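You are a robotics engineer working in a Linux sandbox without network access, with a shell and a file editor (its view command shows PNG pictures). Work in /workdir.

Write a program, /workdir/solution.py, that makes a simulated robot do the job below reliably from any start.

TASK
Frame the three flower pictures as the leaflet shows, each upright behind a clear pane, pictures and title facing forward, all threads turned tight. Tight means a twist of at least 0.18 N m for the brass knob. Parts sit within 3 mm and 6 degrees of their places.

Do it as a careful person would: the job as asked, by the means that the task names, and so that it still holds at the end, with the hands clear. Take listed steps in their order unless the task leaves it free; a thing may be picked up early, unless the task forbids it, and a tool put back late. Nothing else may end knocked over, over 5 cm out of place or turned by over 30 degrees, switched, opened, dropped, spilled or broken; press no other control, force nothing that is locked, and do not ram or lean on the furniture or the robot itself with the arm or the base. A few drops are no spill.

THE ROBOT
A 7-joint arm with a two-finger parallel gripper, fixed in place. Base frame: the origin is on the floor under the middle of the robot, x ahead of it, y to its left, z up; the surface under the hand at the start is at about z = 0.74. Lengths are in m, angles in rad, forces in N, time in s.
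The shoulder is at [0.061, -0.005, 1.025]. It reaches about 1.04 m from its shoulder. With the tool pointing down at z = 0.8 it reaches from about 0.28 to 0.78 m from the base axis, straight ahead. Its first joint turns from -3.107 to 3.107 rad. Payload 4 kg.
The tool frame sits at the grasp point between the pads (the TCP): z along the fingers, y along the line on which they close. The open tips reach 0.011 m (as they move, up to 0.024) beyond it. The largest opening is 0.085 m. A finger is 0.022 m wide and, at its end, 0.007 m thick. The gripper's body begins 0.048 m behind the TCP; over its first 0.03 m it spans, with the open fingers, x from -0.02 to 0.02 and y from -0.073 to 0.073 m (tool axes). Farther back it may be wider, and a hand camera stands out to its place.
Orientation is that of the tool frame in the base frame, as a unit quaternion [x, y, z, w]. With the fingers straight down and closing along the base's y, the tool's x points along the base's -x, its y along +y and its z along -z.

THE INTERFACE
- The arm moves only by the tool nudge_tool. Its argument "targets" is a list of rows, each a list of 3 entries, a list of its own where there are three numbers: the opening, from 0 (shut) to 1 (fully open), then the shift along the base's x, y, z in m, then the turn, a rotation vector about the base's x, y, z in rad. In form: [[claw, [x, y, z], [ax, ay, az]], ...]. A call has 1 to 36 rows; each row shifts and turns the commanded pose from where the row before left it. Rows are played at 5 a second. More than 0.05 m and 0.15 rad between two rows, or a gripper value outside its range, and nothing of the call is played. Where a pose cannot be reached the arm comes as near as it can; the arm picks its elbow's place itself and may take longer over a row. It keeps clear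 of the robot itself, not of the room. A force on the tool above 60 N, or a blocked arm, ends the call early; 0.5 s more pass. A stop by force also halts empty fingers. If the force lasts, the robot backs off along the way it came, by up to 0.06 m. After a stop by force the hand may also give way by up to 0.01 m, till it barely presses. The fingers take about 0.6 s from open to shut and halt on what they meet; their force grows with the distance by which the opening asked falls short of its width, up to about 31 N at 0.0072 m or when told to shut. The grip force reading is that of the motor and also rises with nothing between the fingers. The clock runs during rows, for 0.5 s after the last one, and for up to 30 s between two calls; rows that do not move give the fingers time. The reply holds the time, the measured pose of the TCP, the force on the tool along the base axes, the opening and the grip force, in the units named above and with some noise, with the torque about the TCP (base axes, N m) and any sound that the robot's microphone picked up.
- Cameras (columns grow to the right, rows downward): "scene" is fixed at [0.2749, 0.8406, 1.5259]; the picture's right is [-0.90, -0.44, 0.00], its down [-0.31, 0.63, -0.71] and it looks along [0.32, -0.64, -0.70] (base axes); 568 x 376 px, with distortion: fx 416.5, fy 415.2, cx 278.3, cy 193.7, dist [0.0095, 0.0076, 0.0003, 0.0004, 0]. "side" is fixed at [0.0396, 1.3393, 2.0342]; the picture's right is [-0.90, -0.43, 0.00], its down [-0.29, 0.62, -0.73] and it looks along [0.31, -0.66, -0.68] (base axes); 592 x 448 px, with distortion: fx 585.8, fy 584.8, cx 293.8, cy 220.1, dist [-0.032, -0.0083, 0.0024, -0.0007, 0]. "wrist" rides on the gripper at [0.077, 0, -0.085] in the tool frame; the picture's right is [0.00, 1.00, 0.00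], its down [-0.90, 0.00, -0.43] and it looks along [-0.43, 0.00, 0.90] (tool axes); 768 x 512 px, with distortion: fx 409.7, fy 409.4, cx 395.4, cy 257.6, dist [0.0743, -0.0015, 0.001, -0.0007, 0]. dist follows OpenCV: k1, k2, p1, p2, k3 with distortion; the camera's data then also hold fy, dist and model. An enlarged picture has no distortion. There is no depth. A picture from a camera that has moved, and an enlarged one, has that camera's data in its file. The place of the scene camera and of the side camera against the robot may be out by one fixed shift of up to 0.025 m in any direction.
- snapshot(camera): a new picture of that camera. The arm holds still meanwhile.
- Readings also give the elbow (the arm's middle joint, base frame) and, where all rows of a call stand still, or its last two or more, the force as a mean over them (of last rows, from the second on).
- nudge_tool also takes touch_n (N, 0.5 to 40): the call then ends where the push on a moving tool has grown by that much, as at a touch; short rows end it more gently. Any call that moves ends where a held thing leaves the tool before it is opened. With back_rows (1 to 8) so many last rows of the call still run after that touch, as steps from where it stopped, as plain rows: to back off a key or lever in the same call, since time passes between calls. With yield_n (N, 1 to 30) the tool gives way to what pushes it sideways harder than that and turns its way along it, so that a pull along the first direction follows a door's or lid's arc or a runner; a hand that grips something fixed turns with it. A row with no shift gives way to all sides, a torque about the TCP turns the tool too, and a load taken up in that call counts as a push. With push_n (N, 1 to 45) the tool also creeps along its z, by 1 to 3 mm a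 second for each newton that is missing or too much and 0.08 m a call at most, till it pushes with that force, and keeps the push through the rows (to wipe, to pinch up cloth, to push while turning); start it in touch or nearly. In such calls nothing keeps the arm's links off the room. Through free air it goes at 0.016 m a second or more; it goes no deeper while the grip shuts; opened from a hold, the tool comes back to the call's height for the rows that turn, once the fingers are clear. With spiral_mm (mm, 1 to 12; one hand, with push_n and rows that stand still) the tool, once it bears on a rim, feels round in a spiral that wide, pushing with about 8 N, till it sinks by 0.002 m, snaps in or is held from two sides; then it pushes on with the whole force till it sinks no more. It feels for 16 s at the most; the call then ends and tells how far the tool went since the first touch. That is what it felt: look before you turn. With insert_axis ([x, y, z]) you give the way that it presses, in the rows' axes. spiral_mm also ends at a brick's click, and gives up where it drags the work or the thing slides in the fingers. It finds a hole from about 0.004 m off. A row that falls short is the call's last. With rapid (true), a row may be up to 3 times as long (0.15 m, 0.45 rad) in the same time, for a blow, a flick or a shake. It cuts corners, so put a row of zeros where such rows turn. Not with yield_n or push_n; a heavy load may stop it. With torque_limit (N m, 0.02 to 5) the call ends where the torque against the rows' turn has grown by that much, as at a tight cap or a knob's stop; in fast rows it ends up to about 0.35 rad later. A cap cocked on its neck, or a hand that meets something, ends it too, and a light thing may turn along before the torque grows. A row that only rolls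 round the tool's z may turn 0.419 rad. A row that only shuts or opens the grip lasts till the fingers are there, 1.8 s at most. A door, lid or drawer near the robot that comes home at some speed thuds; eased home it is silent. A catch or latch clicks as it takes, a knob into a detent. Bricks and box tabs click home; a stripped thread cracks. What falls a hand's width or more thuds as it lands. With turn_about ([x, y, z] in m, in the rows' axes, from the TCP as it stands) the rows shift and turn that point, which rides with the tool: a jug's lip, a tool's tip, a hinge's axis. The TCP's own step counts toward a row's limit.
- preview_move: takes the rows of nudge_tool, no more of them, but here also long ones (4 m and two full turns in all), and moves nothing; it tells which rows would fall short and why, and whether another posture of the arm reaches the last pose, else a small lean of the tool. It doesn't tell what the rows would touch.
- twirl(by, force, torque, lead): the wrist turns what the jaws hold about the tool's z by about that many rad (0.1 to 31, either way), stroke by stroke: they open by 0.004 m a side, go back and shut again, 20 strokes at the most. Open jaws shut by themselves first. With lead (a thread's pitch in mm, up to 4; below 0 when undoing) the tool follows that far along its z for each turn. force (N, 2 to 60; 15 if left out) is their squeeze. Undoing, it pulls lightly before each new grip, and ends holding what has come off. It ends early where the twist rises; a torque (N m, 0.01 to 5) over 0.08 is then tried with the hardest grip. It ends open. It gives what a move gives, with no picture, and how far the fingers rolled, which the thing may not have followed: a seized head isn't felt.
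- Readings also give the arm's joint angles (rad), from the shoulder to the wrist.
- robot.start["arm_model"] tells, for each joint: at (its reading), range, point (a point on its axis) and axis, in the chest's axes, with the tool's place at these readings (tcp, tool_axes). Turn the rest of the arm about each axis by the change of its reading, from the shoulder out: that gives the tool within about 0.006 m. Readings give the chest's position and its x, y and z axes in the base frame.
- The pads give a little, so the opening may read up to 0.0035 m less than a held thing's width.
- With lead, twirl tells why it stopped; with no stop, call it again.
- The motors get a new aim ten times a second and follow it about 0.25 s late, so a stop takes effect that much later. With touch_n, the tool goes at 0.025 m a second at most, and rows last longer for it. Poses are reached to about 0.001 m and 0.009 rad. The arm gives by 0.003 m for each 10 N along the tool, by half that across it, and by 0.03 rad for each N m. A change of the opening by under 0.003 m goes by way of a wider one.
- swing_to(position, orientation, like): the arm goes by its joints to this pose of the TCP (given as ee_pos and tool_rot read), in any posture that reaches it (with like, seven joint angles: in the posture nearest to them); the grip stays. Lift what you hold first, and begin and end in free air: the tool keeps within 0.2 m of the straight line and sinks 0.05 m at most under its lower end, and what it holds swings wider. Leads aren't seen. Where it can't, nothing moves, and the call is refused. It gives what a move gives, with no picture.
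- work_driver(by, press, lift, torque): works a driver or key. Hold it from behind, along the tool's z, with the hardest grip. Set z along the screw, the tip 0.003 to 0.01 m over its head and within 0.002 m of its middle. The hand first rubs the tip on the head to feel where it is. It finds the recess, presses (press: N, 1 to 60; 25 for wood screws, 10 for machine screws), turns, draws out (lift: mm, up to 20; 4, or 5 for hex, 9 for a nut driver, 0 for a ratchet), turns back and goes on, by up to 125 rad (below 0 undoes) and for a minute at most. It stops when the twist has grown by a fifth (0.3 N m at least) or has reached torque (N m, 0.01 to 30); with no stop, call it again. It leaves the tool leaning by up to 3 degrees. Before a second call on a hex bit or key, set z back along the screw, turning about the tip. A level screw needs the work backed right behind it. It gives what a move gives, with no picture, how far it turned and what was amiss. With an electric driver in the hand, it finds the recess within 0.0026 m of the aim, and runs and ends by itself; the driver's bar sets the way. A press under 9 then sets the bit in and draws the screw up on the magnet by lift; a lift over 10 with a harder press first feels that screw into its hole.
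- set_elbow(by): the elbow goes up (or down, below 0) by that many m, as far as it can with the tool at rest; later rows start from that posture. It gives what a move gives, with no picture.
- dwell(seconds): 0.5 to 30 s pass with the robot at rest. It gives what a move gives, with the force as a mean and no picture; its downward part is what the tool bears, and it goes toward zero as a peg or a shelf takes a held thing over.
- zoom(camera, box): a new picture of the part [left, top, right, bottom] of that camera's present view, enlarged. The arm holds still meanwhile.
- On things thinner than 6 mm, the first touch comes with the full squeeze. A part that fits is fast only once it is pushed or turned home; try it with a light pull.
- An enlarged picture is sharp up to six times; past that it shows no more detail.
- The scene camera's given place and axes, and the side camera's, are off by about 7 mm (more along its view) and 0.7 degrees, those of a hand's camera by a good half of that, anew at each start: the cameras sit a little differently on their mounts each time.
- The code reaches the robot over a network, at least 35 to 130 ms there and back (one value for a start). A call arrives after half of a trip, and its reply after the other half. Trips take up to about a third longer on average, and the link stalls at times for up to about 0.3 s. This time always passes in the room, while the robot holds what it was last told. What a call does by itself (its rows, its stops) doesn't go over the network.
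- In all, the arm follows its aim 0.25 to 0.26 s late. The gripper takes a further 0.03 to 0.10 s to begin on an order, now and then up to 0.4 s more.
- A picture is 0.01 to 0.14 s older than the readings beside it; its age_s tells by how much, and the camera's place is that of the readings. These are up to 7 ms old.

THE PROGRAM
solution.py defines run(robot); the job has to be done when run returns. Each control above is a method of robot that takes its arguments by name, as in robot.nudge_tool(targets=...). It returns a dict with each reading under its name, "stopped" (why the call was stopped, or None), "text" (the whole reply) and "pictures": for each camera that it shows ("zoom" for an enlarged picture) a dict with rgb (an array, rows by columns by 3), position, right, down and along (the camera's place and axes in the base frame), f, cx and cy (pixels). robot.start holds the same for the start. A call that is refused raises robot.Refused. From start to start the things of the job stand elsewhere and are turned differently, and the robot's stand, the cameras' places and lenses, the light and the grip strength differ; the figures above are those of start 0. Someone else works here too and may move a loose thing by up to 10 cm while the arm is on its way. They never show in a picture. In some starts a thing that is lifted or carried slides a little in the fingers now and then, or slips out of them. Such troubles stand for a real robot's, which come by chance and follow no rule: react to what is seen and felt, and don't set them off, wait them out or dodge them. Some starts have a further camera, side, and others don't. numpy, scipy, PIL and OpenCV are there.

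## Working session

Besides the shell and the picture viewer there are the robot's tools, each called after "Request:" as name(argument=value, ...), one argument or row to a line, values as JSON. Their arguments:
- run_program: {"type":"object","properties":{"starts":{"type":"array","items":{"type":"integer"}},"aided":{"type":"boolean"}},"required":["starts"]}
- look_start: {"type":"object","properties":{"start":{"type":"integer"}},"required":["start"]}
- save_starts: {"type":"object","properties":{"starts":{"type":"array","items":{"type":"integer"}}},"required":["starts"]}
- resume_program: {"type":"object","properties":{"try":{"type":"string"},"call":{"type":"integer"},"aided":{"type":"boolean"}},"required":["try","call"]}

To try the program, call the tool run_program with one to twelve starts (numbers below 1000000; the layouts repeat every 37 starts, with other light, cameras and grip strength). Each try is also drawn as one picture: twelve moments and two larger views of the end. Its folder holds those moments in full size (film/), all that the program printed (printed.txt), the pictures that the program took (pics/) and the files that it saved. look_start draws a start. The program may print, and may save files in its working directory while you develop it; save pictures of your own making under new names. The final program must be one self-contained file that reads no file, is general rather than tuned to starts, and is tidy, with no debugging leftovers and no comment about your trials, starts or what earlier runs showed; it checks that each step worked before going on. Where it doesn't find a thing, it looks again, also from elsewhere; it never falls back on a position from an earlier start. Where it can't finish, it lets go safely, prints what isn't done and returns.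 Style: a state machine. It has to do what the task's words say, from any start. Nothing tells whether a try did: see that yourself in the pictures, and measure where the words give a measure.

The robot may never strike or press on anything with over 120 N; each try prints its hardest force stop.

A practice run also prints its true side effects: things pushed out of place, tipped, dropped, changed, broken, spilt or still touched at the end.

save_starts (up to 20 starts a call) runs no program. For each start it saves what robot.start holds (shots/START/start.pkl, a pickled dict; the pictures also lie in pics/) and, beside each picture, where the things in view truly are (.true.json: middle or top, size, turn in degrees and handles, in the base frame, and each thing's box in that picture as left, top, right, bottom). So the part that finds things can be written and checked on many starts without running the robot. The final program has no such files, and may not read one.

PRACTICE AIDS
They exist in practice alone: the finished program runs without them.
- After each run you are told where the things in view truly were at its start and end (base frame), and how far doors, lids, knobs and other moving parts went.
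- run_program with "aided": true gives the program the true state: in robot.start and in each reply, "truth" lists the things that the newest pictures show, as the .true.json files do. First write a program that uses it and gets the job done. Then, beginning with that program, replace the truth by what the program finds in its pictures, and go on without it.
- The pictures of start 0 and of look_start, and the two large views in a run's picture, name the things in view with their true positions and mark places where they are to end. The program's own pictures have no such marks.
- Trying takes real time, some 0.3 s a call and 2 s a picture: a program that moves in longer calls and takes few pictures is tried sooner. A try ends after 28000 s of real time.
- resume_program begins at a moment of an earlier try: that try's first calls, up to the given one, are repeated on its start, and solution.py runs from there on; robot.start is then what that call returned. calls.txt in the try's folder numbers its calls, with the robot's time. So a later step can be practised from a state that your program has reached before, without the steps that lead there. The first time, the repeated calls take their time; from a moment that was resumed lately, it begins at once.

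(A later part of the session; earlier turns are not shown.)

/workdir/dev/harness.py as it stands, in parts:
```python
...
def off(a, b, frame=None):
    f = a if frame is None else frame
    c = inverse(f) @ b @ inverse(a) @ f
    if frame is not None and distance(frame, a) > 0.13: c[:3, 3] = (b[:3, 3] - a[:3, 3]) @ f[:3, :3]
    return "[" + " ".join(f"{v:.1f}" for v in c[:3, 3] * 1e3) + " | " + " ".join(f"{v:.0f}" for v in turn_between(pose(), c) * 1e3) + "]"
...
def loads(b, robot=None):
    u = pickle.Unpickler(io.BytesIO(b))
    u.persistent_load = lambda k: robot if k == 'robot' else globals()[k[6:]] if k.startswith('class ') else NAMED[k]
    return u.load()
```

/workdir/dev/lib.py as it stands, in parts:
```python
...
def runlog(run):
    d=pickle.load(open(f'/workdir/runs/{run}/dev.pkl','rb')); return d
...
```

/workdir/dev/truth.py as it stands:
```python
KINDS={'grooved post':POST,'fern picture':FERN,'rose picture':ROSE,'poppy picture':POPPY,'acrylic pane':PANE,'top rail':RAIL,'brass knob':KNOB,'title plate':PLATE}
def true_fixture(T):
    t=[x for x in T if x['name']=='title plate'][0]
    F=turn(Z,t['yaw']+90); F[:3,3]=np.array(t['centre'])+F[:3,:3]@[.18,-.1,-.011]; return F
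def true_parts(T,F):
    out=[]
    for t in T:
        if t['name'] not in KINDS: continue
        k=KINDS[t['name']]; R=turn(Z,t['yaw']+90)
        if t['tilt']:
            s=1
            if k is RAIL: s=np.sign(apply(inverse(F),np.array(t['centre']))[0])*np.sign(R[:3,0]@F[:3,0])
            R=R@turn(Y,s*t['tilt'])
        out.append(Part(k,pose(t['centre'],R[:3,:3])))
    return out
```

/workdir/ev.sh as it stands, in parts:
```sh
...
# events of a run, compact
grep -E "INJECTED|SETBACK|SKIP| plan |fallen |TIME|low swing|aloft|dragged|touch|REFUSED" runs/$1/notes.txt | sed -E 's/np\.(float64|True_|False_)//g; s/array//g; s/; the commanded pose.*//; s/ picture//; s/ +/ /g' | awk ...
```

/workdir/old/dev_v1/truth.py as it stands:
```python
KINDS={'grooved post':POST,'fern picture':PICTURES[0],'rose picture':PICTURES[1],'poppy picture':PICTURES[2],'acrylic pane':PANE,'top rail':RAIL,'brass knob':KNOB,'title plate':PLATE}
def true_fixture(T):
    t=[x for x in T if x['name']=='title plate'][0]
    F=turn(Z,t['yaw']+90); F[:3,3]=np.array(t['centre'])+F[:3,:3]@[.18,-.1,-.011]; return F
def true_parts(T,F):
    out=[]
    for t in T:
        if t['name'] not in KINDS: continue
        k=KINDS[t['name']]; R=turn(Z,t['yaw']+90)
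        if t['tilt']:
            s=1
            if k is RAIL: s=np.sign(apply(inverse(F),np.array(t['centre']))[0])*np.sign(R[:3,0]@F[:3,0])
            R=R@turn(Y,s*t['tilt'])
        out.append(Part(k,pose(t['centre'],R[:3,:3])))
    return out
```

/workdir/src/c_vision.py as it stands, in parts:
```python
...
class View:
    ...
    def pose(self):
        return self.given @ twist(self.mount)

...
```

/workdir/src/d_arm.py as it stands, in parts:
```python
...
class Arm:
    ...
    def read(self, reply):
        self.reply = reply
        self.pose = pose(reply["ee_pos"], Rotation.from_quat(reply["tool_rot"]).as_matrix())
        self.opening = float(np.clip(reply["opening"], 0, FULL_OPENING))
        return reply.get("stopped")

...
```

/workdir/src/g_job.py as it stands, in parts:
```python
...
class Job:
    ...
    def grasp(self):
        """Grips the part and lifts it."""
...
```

View /workdir/pics/m.png

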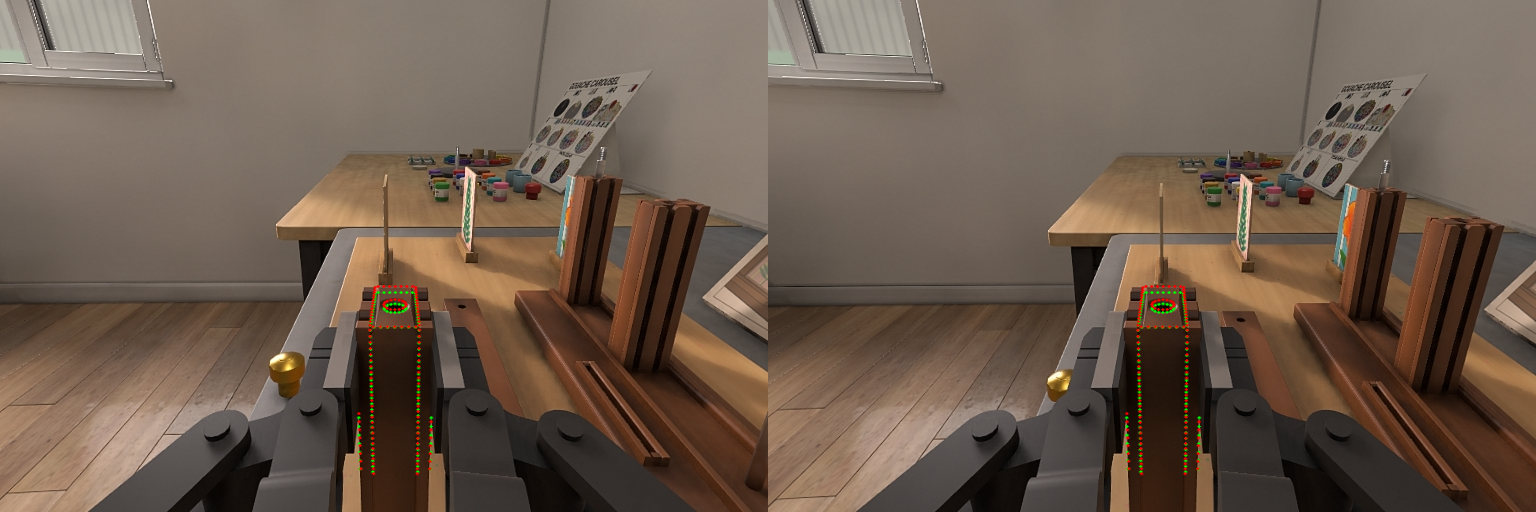

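```bash
cd /workdir && cat > t70.py <<'E'
exec(open('dev/lib.py').read())
import re
QUIET=1
rows=[]
for d in sorted(glob.glob('runs/02[0-4]*')):
    run=d[5:]
    if not os.path.exists(d+'/dev.pkl'): continue
    sv=runlog(run)['saved']; ks=sorted(sv)
    for i,k in enumerate(ks[:-2]):
        if sv[k][0]!='align': continue
        S=loads(sv[k][1]); N=loads(sv[ks[i+1]][1]); t=S['transfer']; nxt=[sv[j][0] for j in ks[i+1:i+5]]
        ch=N['held'] is not None and np.abs(N['held']-S['held']).max()>1e-6
        out='slid' if nxt[0]=='recover' else 'miss' if 'try_again' in nxt[:2] else 'bad' if 'recover' in nxt[:4] else 'ok'
        rows.append((t.part.kind.name.split()[-1],bool(t.place),S['misses']>0,bool(ch),out,run,k,t.grasp.tilt,off(S['held'],N['held'],S['held']@pose(t.part.kind.lower_end)) if ch else ''))
pickle.dump(rows,open('dev/align_rows.pkl','wb'))
C=Counter(r[:5] for r in rows)
for key in sorted({k[:4] for k in C}): print(key,{o:C[key+(o,)] for o in ('ok','miss','bad','slid') if C[key+(o,)]})
for r in rows:
    if r[3] and r[0] in ('post','pane','knob','rail') : print(r[0],'place' if r[1] else 'spot','again' if r[2] else '',r[4],r[5][1:3]+'/'+r[5][9:],r[6],r[7],r[8])
E
python t70.py
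```

```text
('knob', False, False, True) {'ok': 1}
('knob', True, False, False) {'ok': 25, 'miss': 1}
('knob', True, True, False) {'ok': 1}
('pane', False, False, False) {'ok': 4, 'miss': 3}
('pane', False, False, True) {'ok': 1}
('pane', False, True, False) {'miss': 6, 'bad': 1}
('pane', False, True, True) {'miss': 2}
('pane', True, False, False) {'ok': 39, 'miss': 10}
('pane', True, False, True) {'ok': 3, 'miss': 1}
('pane', True, True, False) {'ok': 4, 'miss': 28}
('pane', True, True, True) {'miss': 1}
('picture', False, False, False) {'ok': 20, 'miss': 13}
('picture', False, False, True) {'ok': 2}
('picture', False, True, False) {'ok': 1, 'miss': 35}
('picture', False, True, True) {'ok': 2, 'miss': 6}
('picture', True, False, False) {'ok': 47, 'miss': 4}
('picture', True, False, True) {'ok': 9, 'miss': 1}
('picture', True, True, False) {'ok': 3, 'miss': 9}
('picture', True, True, True) {'miss': 2}
('plate', False, False, False) {'ok': 4}
('plate', False, False, True) {'ok': 1}
('plate', True, False, False) {'ok': 9, 'miss': 5}
('plate', True, False, True) {'ok': 4}
('plate', True, True, False) {'ok': 2, 'miss': 2}
('plate', True, True, True) {'ok': 1, 'bad': 1, 'slid': 1}
('post', False, False, False) {'ok': 35, 'bad': 2}
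('post', False, False, True) {'ok': 5}
('post', True, False, False) {'ok': 109, 'bad': 1}
('post', True, False, True) {'ok': 2, 'miss': 1}
('post', True, True, False) {'miss': 4}
('rail', False, False, False) {'ok': 9}
('rail', False, False, True) {'ok': 2}
('rail', True, False, False) {'ok': 12}
('rail', True, False, True) {'ok': 1}
pane place  ok 21/0 563 55 [29.9 -0.0 14.9 | 0 -262 -3]
post spot  ok 21/1 160 80 [-3.2 -0.2 -0.9 | -2 27 -0]
pane place again miss 21/1 533 60 [-2.1 -0.2 4.5 | -1 20 0]
pane spot again miss 21/1 561 60 [17.0 -0.0 5.9 | -0 -172 0]
pane spot again miss 21/1 570 60 [-9.2 0.1 -5.9 | 0 94 1]
pane place  miss 21/1 654 30 [2.1 -0.1 -4.6 | -1 -15 0]
pane spot  ok 21/1 910 10 [-0.5 -0.0 -4.1 | 0 2 -1]
rail spot  ok 22/12 64 inf [-0.3 -2.0 -5.0 | -95 1 -6]
post spot  ok 22/12 226 80 [1.2 -0.0 -0.5 | -1 -40 0]
post spot  ok 22/17 162 95 [-4.2 0.1 1.9 | 0 1 -0]
pane place  ok 22/17 307 25 [-3.2 0.1 -0.5 | 1 31 1]
post place  ok 22/18 201 55 [0.1 3.1 -0.9 | 30 -1 -0]
rail place  ok 22/18 422 55 [0.1 -0.2 -4.0 | -17 -0 -2]
post place  ok 22/6 269 55 [-0.1 3.7 -1.9 | 37 0 -0]
pane place  ok 22/6 412 25 [2.4 0.0 0.0 | -0 -29 -0]
post spot  ok 23/1 187 80 [-3.3 -0.1 -0.8 | -1 29 -0]
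rail spot  ok 24/16 79 inf [-0.4 -0.8 -4.0 | -38 1 -1]
knob spot  ok 24/16 621 -55 [1.8 -0.0 1.1 | -0 -74 -0]
post spot  ok 24/20 121 95 [7.2 -0.1 -1.6 | -0 -75 -0]
post place  miss 24/21 115 80 [5.7 0.2 0.5 | 1 -66 -0]
```

```bash
cd /workdir && f(){ echo "== $1"; awk -v a=$2 -v b=$3 '{n=substr($1,2)+0} n>=a && n<=b' runs/024_start$1/notes.txt | grep -vE "== |fronts|standing" | sed -E 's/; the commanded pose.*//; s/array//g; s/  +/ /g; s/ t[0-9]+ / /; s/ foot .*//' | cut -c1-140; }; f 16 36 66; f 16 305 340; f 19 125 150; f 22 120 138;  f 22 220 240; f 25 160 180
```

```text
== 16
#36 found post 0.820 [-0.154 -0.206 0.014]
#36 found knob 0.700 [-0.175 0.026 0.015]
#36 plan DRAG top rail [0.12 0.026 0.002] [-0.03 0. -0. ] [ 0.342 0. -0.94 ]
#41 touch [1.0 -0.5 4.0 | 4 1 -1]
#43 dragged [-30.1 -0.2 -2.8 | -2 1 -2] [0.2, -0.3, -0.1] None
#44 not found: top rail
#50 found top rail 0.830 [0.12 0.027 0.003]
#50 plan DRAG top rail [0.12 0.027 0.003] [-0.03 0. -0. ] [ 0.342 0. -0.94 ]
#55 touch [-0.9 1.0 4.3 | -4 -3 -3]
#57 dragged [-28.7 0.7 -10.4 | -4 -7 -3] [1.8, -0.8, 3.1] None
#58 not found: top rail
#64 found top rail 0.740 [0.124 0.027 0.001]
#64 plan top rail [0.124 0.027 0.001] to [-0.128 0.011 0.007] tilt inf cost 10.747 fall 0.000 0.006
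== 16
#305 gripped 0.081 25.500 [0.7 0.1 -0.2 | -3 -3 4] [-0.4, -0.2, -0.6]
#309 held 1 0.975 end [0.7 0.2 -0.5 | 1 -3 0] 0.081
#311 over [ 0.9 -0.8 119. ] [ 1. -3. 6.] [-0.4, 1.1, -0.4] [0.0, -0.02, 0.0]
#312 over [ -0.2 0.6 116.9] [ 1. -3. 6.] [-0.4, 0.2, -1.1] [-0.02, -0.04, -0.01]
#313 lower 0.106 False [ -0.7 0.9 108. ] [ 1. -3. 6.] [0.2, 0.1, -0.6] [0.01, 0.0, -0.01]
#314 lower 0.048 False [ 0.1 -0.1 47.2] [ 1. -0. 6.] [-0.9, 0.5, -0.3] [0.02, 0.07, -0.09]
#317 put 0.453 [-0.1 0.0 0.1 | -0 -1 -7]
#317 SETBACK in verify the poppy picture is not where it was put
#317 not found: poppy picture
#333 placed? poppy picture 0.740 [-0.3 -0.0 1.5 | -0 -3 2]
#333 plan pane [-0.04 -0.29 0.056] to [-0.007 0.096 0.076] tilt 20 cost 0.552 fall 0.044 0.016
#336 seen 0.760 [-0.0 -0.2 -0.0 | 0 0 -1]
#340 at grasp False [-0.2 -0.8 -0.4 | 1 -8 -5] [0.6, -0.3, 1.3]
== 19
#126 put 0.764 [0.2 0.4 0.1 | 1 -1 -2]
#126 plan post [-0.153 -0.319 0.011] to [-0.186 -0.272 0.057] tilt 95 cost 1.700 fall 0.000 0.016
#130 seen 0.663 [-0.2 1.9 0.0 | 0 -0 -12]
#134 at grasp False [-0.2 0.3 0.1 | 1 3 -10] [-0.6, -0.9, 0.4]
#136 gripped 0.022 3.500 [-0.2 0.1 -0.3 | 1 3 -10] [0.7, 0.4, 0.2]
#138 SETBACK in grasp the fingers missed the post
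#140 not found: post
#148 found post 0.810 [-0.153 -0.318 0.014]
#148 plan post [-0.153 -0.318 0.014] to [-0.194 0.191 0.057] tilt 80 cost 1.915 fall 0.000 0.016
== 22
#120 seen 0.659 [0.8 1.2 0.0 | 0 -0 -7]
#124 at grasp False [0.7 0.3 -0.2 | 1 -3 -6] [-1.0, 0.9, -0.5]
#126 gripped 0.022 4.700 [0.6 0.4 -0.5 | -5 -1 -12] [-0.1, -1.5, -0.8]
#128 SETBACK in grasp the fingers missed the post
#130 not found: post
#136 found post 0.900 [-0.154 -0.319 0.014]
#136 plan post [-0.154 -0.319 0.014] to [ 0.082 -0.382 0.057] tilt 80 cost 1.700 fall 0.000 0.016
== 22
#221 put 0.938 [0.1 0.0 0.3 | -0 -3 4]
#221 plan poppy picture [0.04 0.261 0.056] to [ 0.006 -0.096 0.076] tilt 25 cost 0.584 fall 0.048 0.016
#224 other? 0.417 0.417 [0.0 0.0 -0.0 | 0 0 0]
#224 seen 0.417 [-0.5 0.1 0.0 | 0 0 -3]
#224 SETBACK in approach the poppy picture is not where it was
#224 not found: poppy picture
#239 plan poppy picture [0.04 0.259 0.056] to [ 0.006 -0.096 0.076] tilt 55 cost 1.074 fall 0.048 0.016
== 25
#160 put 0.784 [0.2 -0.4 0.4 | -0 -2 -2]
#160 plan fern picture [-0.07 0.34 0.056] to [0.006 0.096 0.076] tilt 60 cost 0.563 fall 0.048 0.016
#164 seen 0.987 [-0.5 -0.4 0.1 | 0 1 0]
#168 at grasp False [-0.9 -2.0 -0.1 | 2 -3 -1] [0.9, -0.1, -0.4]
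#170 gripped 0.081 35.800 [0.2 -1.8 -0.6 | -1 -3 -1] [0.5, -0.3, 0.1]
#171 SETBACK in grasp the fern picture slipped out of the fingers
#173 not found: fern picture
```

```bash
cd /workdir && wc -l src/*.py && cat build.py && cat dev/ed.py && sed -n 1,330p src/g_job.py
```

```text
   179 src/a_geometry.py
   228 src/b_shapes.py
   275 src/c_vision.py
   288 src/d_arm.py
   515 src/e_room.py
   334 src/f_plan.py
   666 src/g_job.py
  2485 total
import glob,sys
s=''.join(open(f).read() for f in sorted(glob.glob('/workdir/src/*.py')))
for a in sys.argv[1:]:
    s+='\n'+(open(a).read() if a.endswith('.py') else a)+'\n'
open('/workdir/solution.py','w').write(s.rstrip()+'\n')
def sub(f,a,b):
    f='/workdir/'+f; s=open(f).read(); assert s.count(a)==1,(f,s.count(a),a[:80]); open(f,'w').write(s.replace(a,b))
def between(f,a,b,new):
    f='/workdir/'+f; s=open(f).read(); assert s.count(a)==1,(f,s.count(a),a); i=s.index(a); j=s.index(b,i+1) if b else len(s); open(f,'w').write(s[:i]+new+s[j:])
# ---------------------------------------------------------------------------------- turning a knob

PITCH = 0.001
THREAD_START = 0.0063   # how far above its seat a knob is when the thread takes it
FIRM, TIGHT = 0.30, 0.21    # N m: the twist aimed at, and the least that will do where the pads slip before that


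class Thread:
    """A knob on its rod, turned by rolling the tool, which may lean a little against the rod."""
    SWEEP = 2.4                             # rad to each side of the wrist's middle
    HEAD = (tip_reach(0.025) - 0.007) * Z   # where the knob's head belongs in the tool frame

    def __init__(self, arm, target, height):
        self.arm, self.target, self.height = arm, target, height
        self.width = arm.opening
        self.light_grip = self.width - 0.052 / max(arm.reply["grasp_force"], 20)
        self.level = arm.pose[:3, 1]        # the line on which the fingers close square to the rod
        self.twists = []                    # the highest of each stroke with the hardest grip

    def error(self):
        """From the point between the pads to the knob's head."""
        return apply(self.target, (0.006 + max(self.height, 0.0)) * Z) - apply(self.arm.pose, self.HEAD)

    def wind_back(self, wrist_angle):
        """Lets go, rolls back till the wrist stands at this angle, and centres the fingers on the knob."""
        arm = self.arm
        arm.grip(self.width + 0.012)
        before = self.error()
        arm.roll(arm.wrist_angle - wrist_angle)
        arm.play([arm.row((before + self.error()) / 2)])
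        note("   back", before * 1e3, self.error() * 1e3, arm.wrist_angle)

    def turn_down(self):
        """Turns the knob with a light grip, as far as the wrist goes; tells whether that ended early."""
        arm, before = self.arm, self.arm.pose
        arm.grip(self.light_grip)
        by = max(arm.wrist_angle + self.SWEEP, 0.4)
        stopped = arm.roll(by, shift=-PITCH * by / (2 * np.pi) * Z * (self.height > 0), torque_limit=0.12)
        turned = (turn_between(before, arm.pose) @ before[:3, 2] + 0.5) % (2 * np.pi) - 0.5
        self.height -= PITCH * turned / (2 * np.pi)
        note("   down", by, turned, self.height * 1e3, self.error() * 1e3, arm.reply["wrist_force"], arm.reply["torque"], arm.opening, arm.reply["grasp_force"], stopped)
        return bool(stopped)

    def has_taken(self):
        """Tries with a light pull whether the thread holds the knob."""
        arm, before = self.arm, self.arm.pose
        taken = arm.feel(shifted(before, 0.008 * Z), 3, 0.0015) and distance(before, arm.pose) < 0.004
        note("pull", taken, off(before, arm.pose, pose(before[:3, 3])), arm.reply["wrist_force"])
        return taken

    def swivel(self, by):
        """Turns the tool about the rod, and gives the twist with which the knob holds against that."""
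        arm, count = self.arm, int(abs(by) / 0.14) + 1
        lever = arm.pose[:3, :3] @ self.HEAD
        arm.play([arm.row(spin=by / count * Z)] * count, turn_about=lever.tolist())
        if np.linalg.norm(self.error()) > 0.005:
            raise Setback("the fingers have strayed from the knob")
        return arm.reply["torque"][2] - np.cross(lever, arm.reply["wrist_force"])[2]

    def tighten(self):
        """Turns the knob in small steps with the hardest grip and lets go; gives the highest twist."""
        arm = self.arm
        closing = arm.pose[:3, 1]
        past = np.arctan2(np.cross(self.level, closing) @ arm.pose[:3, 2], self.level @ closing)
        options = arm.wrist_angle + (past + np.pi / 2) % np.pi - np.pi / 2 + np.array([-np.pi, 0, np.pi])
        self.wind_back(options[np.abs(options - 0.2).argmin()])
        square, twists, highest = arm.pose, [], 0.0
        self.swivel(0.32)
        arm.grip(0.0)
        while highest < FIRM and len(twists) < (16 if highest > 0.07 else 6):
            twists.append(self.swivel(-0.04))
            highest = max(highest, sum(twists[-3:]) / 3)
        note("   firm", np.array(twists), highest, self.error() * 1e3, arm.reply["wrist_force"], arm.reply["torque"], arm.opening)
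        arm.grip(self.width + 0.012)
        self.swivel(turn_between(arm.pose, square)[2])
        return highest


# ---------------------------------------------------------------------------------- the job

LOOKING_CLAW = 0.022    # with the fingers so, they hide little and their edges show the camera's mounting
# Ways of looking: the point looked at, its distance, and the tool's bearing and tilt in degrees.
BOARD_LOOKS = (((-0.06, -0.25, 0), 0.40, 0, 25), ((-0.02, 0, 0.02), 0.32, 75, 50), ((-0.06, 0, 0), 0.40, 0, 25),
               ((-0.06, 0.24, 0), 0.40, 15, 30), ((-0.02, 0.02, 0.02), 0.30, -35, 10))
FOOT_LOOKS = (((-0.02, -0.06, 0.05), 0.34, 0, 45), ((-0.02, 0.06, 0.05), 0.34, 45, 45))
ROUND_LOOKS = (((-0.07, 0, 0), 0.36, 0, 25), ((-0.04, -0.08, 0), 0.36, 65, 55), ((-0.09, 0, 0), 0.36, 0, 60),
               ((-0.04, 0.08, 0), 0.36, -65, 55), ((-0.07, 0, 0), 0.36, 0, -10))
FRAME_LOOKS = (((-0.02, 0.03, 0.09), 0.34, 0, 75), ((-0.02, -0.03, 0.09), 0.36, 0, 45))
LOOSE_THINGS = Boxes.spanning((-0.33, 0.2, -0.5, 0.5, 0, 0.12))     # room kept for parts whose place is not known
SAFE_GROUND = Boxes.spanning((-0.18, -0.08, -0.37, 0.37, 0, 1), (-0.18, 0.06, 0.22, 0.37, 0, 1), (-0.18, 0.06, -0.37, -0.22, 0, 1))
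DITHER = ((0, 0), (-0.0015, 0), (0.0015, 0), (0, 0.0015), (0, -0.0015))    # along the pads and across them
MOST_EFFORTS = 30       # plans and setbacks on the way to one place
MOST_VIEWS = 24         # in one search
MOST_STROKES = 10       # with the hardest grip, on one knob


class Job:
    """A state machine: each state is a method that does one step, checks it and gives the next state."""

    def __init__(self, robot):
        self.robot = robot
        self.arm = Arm(robot)
        self.room = None
        self.views = []             # of the wrist camera, since things last changed
        self.focus = None           # where a part was lost
        self.transfer = None
        self.drag = None
        self.held = None            # the held part's pose in the tool frame
        self.misses = 0             # of the opening, with the part that is held
        self.aside = np.zeros(3)    # by which the aim is moved after a miss
        self.foot_in_doubt = False
        self.thread = None          # the knob that is being turned
        self.tight = []             # the places of the knobs that are tight
        self.troubles = []          # poses of the tool at which a step has failed
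        self.faults = []            # what is amiss with the finished frame
        self.efforts = 0
        self.fewest_open = len(PLACES)
        self.reason = None

    def run(self):
        state = self.locate
        while state:
            try:
                state = state()
            except (Setback, self.robot.Refused) as setback:
                state = self.after(setback)

    def after(self, setback):
        self.efforts, self.reason = self.efforts + 1, str(setback)
        return self.recover if self.efforts <= MOST_EFFORTS + 4 * (self.held is not None) else self.give_up

    # Finding things.

    def locate(self):
        """Finds the board and the leaflet roughly."""
        for views in self.overviews():
            match, board = find_board(views, self.arm.shoulder)
            seen, share = fit_outline(PLAIN_FIXTURE, board, views, [0.02] * 3 + [0.01, 0.01, 0.03],
                                      [0.012, 0.008, 0.006, 0.004, 0.003])
            contrast, leaflet = find_leaflet(views, seen)
            note("locate", match, share, contrast, leaflet[:3, 3])
            if match > 0.3 and share > SEEN and contrast > 0.1:
                self.room = Room(board, leaflet)
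                return self.survey
        raise Setback("the framing board and the leaflet were not found")

    def overviews(self):
        """Views of the whole table: from each fixed camera, then from the hand held high."""
        for camera in sorted(self.robot.start["pictures"].keys() - {"wrist"}):
            yield [View(self.robot.snapshot(camera=camera)["pictures"][camera], np.zeros(6))]
        arm, views = self.arm, []
        arm.rise()
        for bearing in (-1.0, -0.35, 0.35, 1.0):
            arm.swing(np.array([bearing, -0.2, 0, 1.3, 0, 1.3, 0]))
            views.append(arm.look())
        yield views

    def look_from(self, tool):
        self.arm.travel(tool, self.wide_berth())
        return self.arm.look()

    def wide_berth(self):
        """Readies the hand for looking, and gives what it has to keep clear of meanwhile."""
        self.arm.claw = LOOKING_CLAW
        return self.room.obstacles() + LOOSE_THINGS.at(self.room.board)

    def looks_at(self, frame, looks):
        """Takes these looks one by one, but for those that the arm cannot get to."""
        for look in looks:
            with contextlib.suppress(NoWay):
                yield self.look_from(stance(self.arm, self.wide_berth(), frame, *look))

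    def look_at(self, frame, looks):
        views = list(self.looks_at(frame, looks))
        if not views:
            raise NoWay("there is no place to look from")
        return views

    def scout(self, count):
        """Takes more views, of the places that those at hand show least."""
        for _ in range(count):
            self.views.append(self.look_from(vantage(self.arm, self.room, self.wide_berth(), self.views,
                                                     *self.room.hiding_places(self.focus))))

    def survey(self):
        """Measures the board, the foot and the mounting of the wrist camera."""
        room = self.room
        self.views = self.look_at(room.board, BOARD_LOOKS)
        room.board = find_board(self.views, self.arm.shoulder)[1]
        share = room.measure(self.views)
        note("survey", share, self.arm.mount * 1e3, room.tint)
        if share < SEEN:
            self.room = None
            raise Setback("the framing board could not be measured")
        self.arm.safe_ground = SAFE_GROUND.at(room.board)
        self.scout(3)
        return self.search

    def search(self):
        """Finds the missing parts in the views at hand, or looks for them from more places."""
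        room = self.room
        if self.views:
            room.take_stock(self.views, len(self.views) >= MOST_VIEWS / 2, self.focus)
        missing = room.missing()
        if not missing:
            self.focus = None
            return self.choose
        self.reason = "not found: " + ", ".join(kind.name for kind in missing)
        note(self.reason)
        if len(self.views) >= MOST_VIEWS:
            return self.give_up
        if self.focus is not None and len(self.views) < 2 and any(kind.stands for kind in missing):
            self.views += self.looks_at(room.level(pose(self.focus)), ROUND_LOOKS)
            self.scout(max(0, 4 - len(self.views)))
        else:
            self.scout(2)
        return self.search

    def lose(self, *parts):
        """Forgets where these parts are, so that they are looked for."""
        self.room.parts = [part for part in self.room.parts if part not in parts]
        self.views, self.focus = [], np.r_[parts[0].pose[:2, 3], self.room.board[2, 3] + 0.02] if parts else None

    def check_foot(self):
        """Measures the foot anew from two sides; it lies loose and may have slid."""
        room = self.room
        where, share = room.fit_foot(self.look_at(room.foot, FOOT_LOOKS), 40)
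        note("check foot", share, off(room.foot, where))
        if share < SEEN:
            raise Setback("the foot is not where it was")
        if room.slide_to(where) > 0.0008:
            room.move_foot(where)
        self.foot_in_doubt = False
        return self.choose

    # Taking a part.

    def open_places(self):
        return [place for place in PLACES if place in self.room.unfilled() or place.kind is KNOB and place not in self.tight]

    def choose(self):
        """Plans the next pick and put, in the leaflet's order."""
        arm, room, places = self.arm, self.room, self.open_places()
        if len(places) < self.fewest_open:
            self.fewest_open, self.efforts, self.troubles, arm.wary = len(places), 0, [], False
        if self.efforts > MOST_EFFORTS:
            return self.give_up
        if self.foot_in_doubt:
            return self.check_foot
        if room.missing():
            return self.search
        if not places:
            return self.inspect
        place, self.efforts = places[0], self.efforts + 1
        if place not in room.unfilled():
            return self.reach_for_knob
        move = place is PLACES[0] and self.efforts < MOST_EFFORTS / 2 and early_move(arm, room, self.troubles) \
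            or next_move(arm, room, places, self.troubles)
        if move is None:
            self.lose(*room.loose(place.kind))
            raise Setback(f"there is no way to take the {place.kind.name}")
        if isinstance(move, Drag):
            self.drag = move
            note("plan DRAG", move.part.kind.name, apply(inverse(room.board), move.part.pose[:3, 3]), move.shift @ room.board[:3, :3], move.tool[:3, 2])
            return self.slide
        self.transfer = t = move
        note("plan", t.part.kind.name, apply(inverse(room.board), t.part.pose[:3, 3]), "to", apply(inverse(room.board), t.target[:3, 3]), "tilt", t.grasp.tilt, "cost", float(t.cost), "fall", float(t.fall), t.grasp.play)
        return self.approach

    def slide(self):
        """Bears on the part with the finger tips and slides it; where it has got to is then seen anew."""
        arm, room, drag = self.arm, self.room, self.drag
        arm.claw = 0.0
        arm.travel(shifted(drag.tool, 0.05 * Z), room.obstacles(), then=[drag.tool, shifted(drag.tool, drag.shift)])
        self.lose(drag.part)
        if arm.close_in(drag.tool, Z, (0.025, 0.008)) or arm.feel(shifted(drag.tool, -0.02 * Z), 2, 0.002):
            note("touch", off(drag.tool, arm.pose, room.level(drag.tool)))
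            end = arm.pose[:3, 3] + drag.shift
            for share in (0.7, 1):
                rows = arm.rows([shifted(arm.pose, share * (end - arm.pose[:3, 3]) * (1, 1, 0))], 0.004)
                if arm.play([arm.row()] * 2 + rows, push_n=5, insert_axis=[0, 0, -1]):
                    break
            note("dragged", off(drag.tool, arm.pose, room.level(drag.tool)), arm.reply["wrist_force"], arm.reply["stopped"])
            self.focus = self.focus + drag.shift / 2
        arm.move(shifted(arm.pose, 0.05 * Z), step=0.025)
        return self.choose

    def approach(self):
        """Goes near the part and sees whether it is still there."""
        arm, room, t = self.arm, self.room, self.transfer
        part, arm.claw = t.part, t.grasp.opening
        self.troubles.append(t.pick)
        arm.travel(backed(t.pick, STANDOFF), room.obstacles(), then=[t.pick, shifted(t.pick, LIFT * Z)])
        view = arm.look()
        seen, share = room.refit(part, view)
        note("seen", share, off(part.pose, seen, room.level(part.pose)))
        if share > (0.35 if part.kind in room.tumbled and part.kind.stands else SEEN):
            part.pose, planned = seen, part.pose
            if angle(planned, seen) > 0.2:
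                self.troubles.pop()
                return self.choose
        elif len(self.troubles) < 3 or share < 0.3:
            self.lose(part)
            self.views = [view]
            raise Setback(f"the {part.kind.name} is not where it was")
        return self.grasp

    def take(self, tool):
        """Goes in by feel and grips the part; backs out again where that fails."""
        arm, t = self.arm, self.transfer
        met = arm.close_in(tool, -tool[:3, 2], (0.045, 0.028, 0.012, 0))
        note("at grasp", met, off(tool, arm.pose), arm.reply["wrist_force"])
        if not met and t.grasp.press:
            arm.feel(backed(tool, -t.grasp.press), 3, 0.0015)
            note("pressed", off(tool, arm.pose), arm.reply["wrist_force"])
        if not met:
            arm.grip(t.grasp.width - 0.008)
            arm.grip(0.0 if arm.opening > t.grasp.width - 0.004 else arm.claw)
        note("gripped", arm.opening, arm.reply["grasp_force"], off(tool, arm.pose), arm.reply["wrist_force"])
        if not self.holding():
            arm.grip(t.grasp.opening)
            self.lose(*self.room.loose_near(t.part))
            arm.move(backed(tool, STANDOFF), step=0.025)
            raise Setback(f"the fingers missed the {t.part.kind.name}")

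    def grasp(self):
        """Grips the part and lifts it."""
        arm, t = self.arm, self.transfer
        self.take(t.pick)
        slip = inverse(arm.pose) @ t.pick
```

```bash
cd /workdir && sed -n 330,666p src/g_job.py
```

```text
        slip = inverse(arm.pose) @ t.pick
        self.held = twist(np.r_[slip[:3, 3] * (1, 0, 1), turn_between(pose(), slip) * Y]) @ inverse(t.grasp.tool)
        if t.grasp.press:
            arm.play([arm.row(0.004 * Z)])
        self.lift(self.hanging_free(arm.pose, LIFT))
        self.troubles.pop()
        return self.carry

    def holding(self):
        width = self.transfer.grasp.width
        return self.arm.claw == 0 and abs(self.arm.opening - width) < min(0.004, 0.6 * width)

    def check_hold(self):
        if not self.holding():
            raise Setback(f"the {self.transfer.part.kind.name} slipped out of the fingers")

    @property
    def load(self):
        return self.transfer.part.kind.solid.at(self.held)

    def hanging_free(self, tool, least):
        """The pose, at least so far above this one, at which the held part hangs free."""
        obstacles = self.room.obstacles(self.transfer.part)
        poses = [shifted(tool, rise * Z) for rise in np.arange(least, 0.2, 0.004)]
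        return next((above for above in poses if self.load.at(above).clear_of(obstacles, 0.008)), poses[0])

    def lift(self, tool):
        """Raises the held part by feel. One that does not come is let go."""
        arm, t = self.arm, self.transfer
        if arm.feel(tool, 8) and self.holding():
            arm.grip(t.grasp.opening)
            self.foot_in_doubt = True
            raise Setback(f"the {t.part.kind.name} is stuck")
        self.check_hold()

    # Setting it in.

    def carry(self):
        t, room = self.transfer, self.room
        tool, self.misses, self.aside = t.target @ inverse(self.held), 0, np.zeros(3)
        self.troubles.append(tool)
        if t.place and t.place not in room.tried:
            room.tried.append(t.place)
        self.arm.travel(self.hanging_free(tool, t.entry + 0.02), room.obstacles(t.part), self.load, then=[shifted(tool, t.fall * Z)])
        return self.align

    def align(self):
        """Sees how the part sits in the fingers now, and brings it right over its opening."""
        arm, t = self.arm, self.transfer
        self.check_hold()
        held = self.seen_in_hand()
        if held is not self.held:
            self.held, t.grasp = held, replace(t.grasp, tool=inverse(held))
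            planner = Planner(arm, self.room, t.part, grasps=[t.grasp])
            falls = planner.endings(t.place)[2] if t.place else [t.fall] * planner.has_room(shifted(t.target, t.fall * Z), 0)
            if len(falls) == 0:
                raise Setback(f"the {t.part.kind.name} has slid too far in the fingers")
            t.fall = falls[0]
            arm.move(self.above(t.entry + 0.022), step=0.02)
        for stops in ((0.011, 0.005), (0.0035,), (0.0025,)):
            if arm.close_in(self.above(t.entry), Z, stops, self.end):
                return self.try_again
            note("over", *self.miss())
            if np.linalg.norm(self.offset()[:2]) < 0.0008 or not t.entry:
                break
        return self.insert

    def seen_in_hand(self):
        """The held part's pose in the tool frame: the one known, unless the wrist camera clearly shows another."""
        arm, view = self.arm, self.arm.look()
        held, share = self.fit_held(view)
        if share > CLEARLY_SEEN and not self.misses and not self.differs(held):
            return self.held
        arm.move(shifted(arm.pose, self.room.foot[:3, :3] @ (-0.008, 0.008, 0.008)))
        view = arm.look().joined(view)
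        held, share = self.fit_held(view)
        if share < CLEARLY_SEEN or self.misses:
            other, better = max(self.slides(view), key=lambda fit: fit[1])
            note("held?", better, off(self.held, other, self.held @ pose(self.transfer.part.kind.lower_end)))
            if better > share + (0.1 if self.misses else 0.2):
                held, share = other, better
        return held if share > (SEEN if self.misses else 0.7) and self.differs(held) else self.held

    def slides(self, view):
        """Fits of the held part that begin far from its known pose. A light sheet seldom pivots much."""
        kind = self.transfer.part.kind
        aside = 0.006 if kind is POST else 0.003 if kind.stands else 0
        for slide in itertools.product(np.unique((-aside, 0, aside)), [0], (0.006, 0, -0.006, -0.012), [0],
                                       np.linspace(-0.24, 0.24, 7), [0]):
            held, share = self.fit_held(view, slide)
            yield held, share - bool(kind.stands) * 2 * max(angle(held, self.held) - 0.06, 0)

    def fit_held(self, view, slide=None):
        """Fits the held part, which may have given way to its weight: it sinks between the pads or pivots on them."""
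        kind, up = self.transfer.part.kind, unit(self.held[:3, 2] * (1, 0, 1))
        pads = pose(0.015 * Z, np.column_stack([np.cross(Y, up), Y, up]))
        start = pads @ twist(np.zeros(6) if slide is None else slide) @ inverse(pads) @ self.held
        spread = [0.003 if kind is POST else 0.0006, 0.0004, 0.003, 0.004, 0.02 if kind.stands else 0.04, 0.005]
        seen, share = fit_outline(kind, view.tool @ start, [view], spread, [0.004, 0.003, 0.002, 0.001, 0.001],
                                  self.room.blockers(self.transfer.part), view.tool @ pads)
        note("held", len(view.layers), share, "end", off(view.tool @ self.held, seen, view.tool @ self.held @ pose(kind.lower_end)), self.arm.opening) if slide is None else 0
        return inverse(view.tool) @ seen, share

    def differs(self, held):
        """Whether the held part's pose in the tool frame differs enough from the known one to matter."""
        change = inverse(self.held) @ held
        shift = apply(change, self.transfer.part.kind.lower_end) - self.transfer.part.kind.lower_end
        return np.linalg.norm(shift * (1, 1, 0.5)) > (0.001 if self.misses else 0.002) or np.hypot(*change[:2, 2]) > 0.035

    @property
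    def end(self):
        """The held part's lower end in the tool frame."""
        return apply(self.held, self.transfer.part.kind.lower_end)

    def above(self, height):
        """The tool's pose with the held part so far above its target."""
        return shifted(self.transfer.target, self.aside + height * Z) @ inverse(self.held)

    def offset(self):
        return apply(self.arm.pose, self.end) - apply(self.above(0), self.end)

    def lower(self, height, force, step):
        """Lowers the held part by feel to this height above its target; tells whether it met something."""
        met = self.arm.feel(self.above(height), force, step, self.end)
        note("lower", height, met, *self.miss())
        self.check_hold()
        return met

    def miss(self):
        return (self.offset() @ self.room.foot[:3, :3] * 1e3).round(1), (turn_between(self.above(0), self.arm.pose) * 1e3).round(), self.arm.reply["wrist_force"], self.arm.reply["torque"]

    def insert(self):
        """Lowers the part; the height at which it meets something tells whether it went in."""
        t = self.transfer
        if t.part.kind is KNOB and t.place:
            met = self.lower(0.0, 3, 0.0015)
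            return self.start_thread if met and (self.misses or self.offset()[2] < t.entry - 0.0017) else self.try_again
        if t.part.kind is RAIL and t.place:
            return self.work_in
        if t.entry < 0.02:
            self.lower(t.fall - 0.003, 4, 0.0015)
            return self.release if self.offset()[2] < (t.entry / 2 or 0.009) + t.fall else self.try_again
        if self.lower(t.entry - 0.008, 5, 0.002):
            return self.try_again
        if self.lower(t.fall or 0.007, 10, 0.005):
            return self.release if self.offset()[2] < max(t.entry / 2, 0.016) else self.try_again
        if not t.fall:
            self.lower(-0.003, 5, 0.0015)
        return self.release

    def work_in(self):
        """Lowers the rail. Where it bears on the tips or the shoulders of the rods, the hand feels round till it sinks."""
        arm, height = self.arm, np.inf
        self.lower(-0.003, 5, 0.002)
        while 0.005 < self.offset()[2] < height - 0.002:
            height = self.offset()[2]
            arm.play([arm.row()] * 2, push_n=6, spiral_mm=3.5 if height > 0.019 else 2, insert_axis=[0, 0, -1])
            note("spiral", *self.miss(), arm.reply["stopped"])
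            if self.offset()[2] < height - 0.002:
                self.aside = self.aside + self.offset() * (1, 1, 0)
            self.lower(-0.003, 5, 0.002)
        return self.release if self.offset()[2] < 0.019 else self.try_again

    def try_again(self):
        """Lifts the part off the rim that it met, and aims a little to the side."""
        t = self.transfer
        self.foot_in_doubt |= t.place is not None
        self.lift(self.above(max(t.entry + 0.02, self.offset()[2] + 0.01)))
        if self.misses + 1 == len(DITHER):
            raise Setback(f"the {t.part.kind.name} does not go in")
        self.misses += 1
        along, across = np.array(DITHER[self.misses]) * (3 if t.part.kind is RAIL else 1)
        closing = self.arm.pose[:3, 1]
        self.aside = along * np.cross(Z, closing) + across * closing
        return self.align

    def release(self):
        arm, t = self.arm, self.transfer
        arm.grip(t.grasp.opening)
        t.part.pose, t.part.place, self.held = t.target, t.place, None
        arm.move(backed(arm.pose, STANDOFF), step=0.025)
        if not topples(t.target):
            return self.verify
        self.room.tumbled.add(t.part.kind)
        self.lose(t.part)
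        return self.choose

    def verify(self):
        """Sees whether the part sits where it was put, and whether the foot has stayed."""
        room, t, view = self.room, self.transfer, self.arm.look()
        seen, share = room.fit_upright(t.part.kind, t.target, [view], t.part)
        foot, foot_share = room.fit_foot([view])
        note("put", share, off(t.target, seen), "foot", foot_share, off(room.foot, foot), room.slide_to(foot))
        self.foot_in_doubt |= t.place is not None and (room.slide_to(foot) > 0.0015 or foot_share < 0.4)
        if share < (0.65 if t.place and t.part.kind.fall else 0.5) or distance(seen, t.target) > 0.003:
            self.lose(t.part)
            raise Setback(f"the {t.part.kind.name} is not where it was put")
        self.troubles.pop()
        return self.read_front if t.part.unread else self.choose

    def read_front(self):
        """Looks at the front of a sheet that has been turned over, to tell which way up it is."""
        room, part, views = self.room, self.transfer.part, []
        part.pose = max(part.pose, part.pose @ turn(X, 180), key=lambda where: where[2, 2])
        if room.faces_away(part.pose):
            return self.choose
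        for view in self.looks_at(room.level(part.pose), ROUND_LOOKS):
            views.append(view)
            match, turned = room.front(part.kind, part.pose, [view])
            note("read", match, turned[2, :3])
            if match > READ:
                part.pose, part.unread = turned, False
                return self.choose
        self.lose(part)
        self.views = views
        return self.choose

    # Turning a knob.

    def start_thread(self):
        """Gives the knob its first turn and tries whether the thread has taken it."""
        arm, t = self.arm, self.transfer
        self.thread, before = Thread(arm, t.target, THREAD_START), arm.wrist_angle
        self.thread.turn_down()
        if self.thread.has_taken():
            t.part.pose, t.part.place, self.held = t.target, t.place, None
            return self.screw
        arm.roll(arm.wrist_angle - before)
        arm.grip(0.0)
        return self.try_again

    def screw(self):
        """One long stroke with a light grip, which cannot harm the thread."""
        self.thread.wind_back(Thread.SWEEP)
        stopped = self.thread.turn_down()
        return self.tighten if stopped or self.thread.height < -0.0004 else self.screw

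    def tighten(self):
        """One short stroke with the hardest grip. Where the pads slip early, each further stroke gains a little."""
        twists = self.thread.twists
        twists.append(self.thread.tighten())
        if twists[-1] < 0.08 and len(twists) < MOST_STROKES:
            return self.screw
        if max(twists) < FIRM and sum(twist > TIGHT for twist in twists) < 3 and len(twists) < MOST_STROKES:
            return self.tighten
        if max(twists) < TIGHT:
            self.faults.append(f"a knob took a twist of {max(twists):.2f} N m only")
        self.tight.append(self.transfer.place)
        return self.release

    def reach_for_knob(self):
        """Comes back to a knob that sits on its rod and is not tight yet."""
        arm, room, place = self.arm, self.room, self.open_places()[0]
        part, target = next(part for part in room.parts if part.place is place), room.target(place)
        indices = Planner(arm, room, part, self.troubles).endings(place)[0]
        if len(indices) == 0:
            raise Setback("there is no way to reach the knob")
        grasp = KNOB.grasps[indices[0]]
        self.transfer, arm.claw = Transfer(part, pose(), grasp, target, place, 0.0, 0.0), grasp.opening
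        tool = shifted(target, 0.003 * Z) @ grasp.tool
        self.troubles.append(tool)
        arm.travel(backed(tool, STANDOFF), room.obstacles(), then=[tool])
        seen, share = room.fit_upright(KNOB, shifted(target, 0.003 * Z), [arm.look()], part)
        height = np.clip(seen[2, 3] - target[2, 3], 0, 0.006) if share > SEEN else 0.003
        self.take(shifted(target, height * Z) @ grasp.tool)
        self.thread = Thread(arm, target, height)
        return self.screw

    # When a step has failed.

    def recover(self):
        """Puts down what is held, or gets the hand clear and looks again."""
        arm, t = self.arm, self.transfer
        if self.room is None or self.room.tint is None:
            return self.locate
        if self.held is not None and self.holding():
            return self.park
        if self.held is not None:
            t.part.pose, self.held = arm.pose @ self.held, None
            self.room.tumbled.add(t.part.kind)
            self.lose(*self.room.loose_near(t.part))
        self.foot_in_doubt |= arm.wary
        self.clear_hand()
        return self.choose

    def park(self):
        """Makes a free spot the held part's target."""
        t = self.transfer
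        self.lift(self.hanging_free(self.arm.pose, 0.01))
        planner = Planner(self.arm, self.room, t.part, self.troubles, [replace(t.grasp, tool=inverse(self.held))])
        (t.target, t.fall), t.place = planner.parking(), None
        return self.carry

    def clear_hand(self):
        """Opens the fingers if they are shut and takes the hand up out of the things."""
        arm = self.arm
        if arm.claw < arm.opening - 0.0005:
            arm.grip(min(FULL_OPENING, arm.opening + 0.016))
        if not hand(arm.opening).at(arm.pose).clear_of(self.room.obstacles(), 0.02):
            arm.play(arm.rows([backed(arm.pose, 0.05)]), touch_n=15)
        lowest = hand(arm.opening).at(arm.pose).corners()[..., 2].min() - self.room.board[2, 3]
        if lowest < 0.14:
            arm.play(arm.rows([shifted(arm.pose, (0.14 - lowest) * Z)]), touch_n=15)

    # The end.

    def inspect(self):
        """Looks at the finished frame from the front, with the hand well clear of it."""
        room = self.room
        views = self.look_at(room.foot, FRAME_LOOKS)
        for part in room.parts:
            if part.kind in FRONTS:
                match, turned = room.front(part.kind, part.pose, views)
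                note("inspect", part.kind.name, match)
                good = match > 0.5 and angle(turned, part.pose) < 1
            else:
                seen, share = room.fit_upright(part.kind, part.pose, views, part)
                note("inspect", part.kind.name, share, off(part.pose, seen))
                good = part.kind is PANE or share > 0.4 and distance(seen, part.pose) < 0.003
            if not good:
                self.faults.append(f"the {part.kind.name} is not seen in its place")
        print("The frame is built" + (f", but {' and '.join(self.faults)}." if self.faults else "."))
        return None

    def give_up(self):
        """Sets down what is still held, lets go and tells what is left."""
        arm, room = self.arm, self.room
        if self.held is not None and self.holding():
            arm.play(arm.rows([shifted(arm.pose, (room.board[2, 3] - arm.pose[2, 3]) * Z)]), touch_n=4)
        if room:
            self.clear_hand()
        print(f"Stopped: {self.reason}. Not done:", ", ".join(place.kind.name for place in (self.open_places() if room else PLACES)))
        return None


def run(robot):
    Job(robot).run()
```

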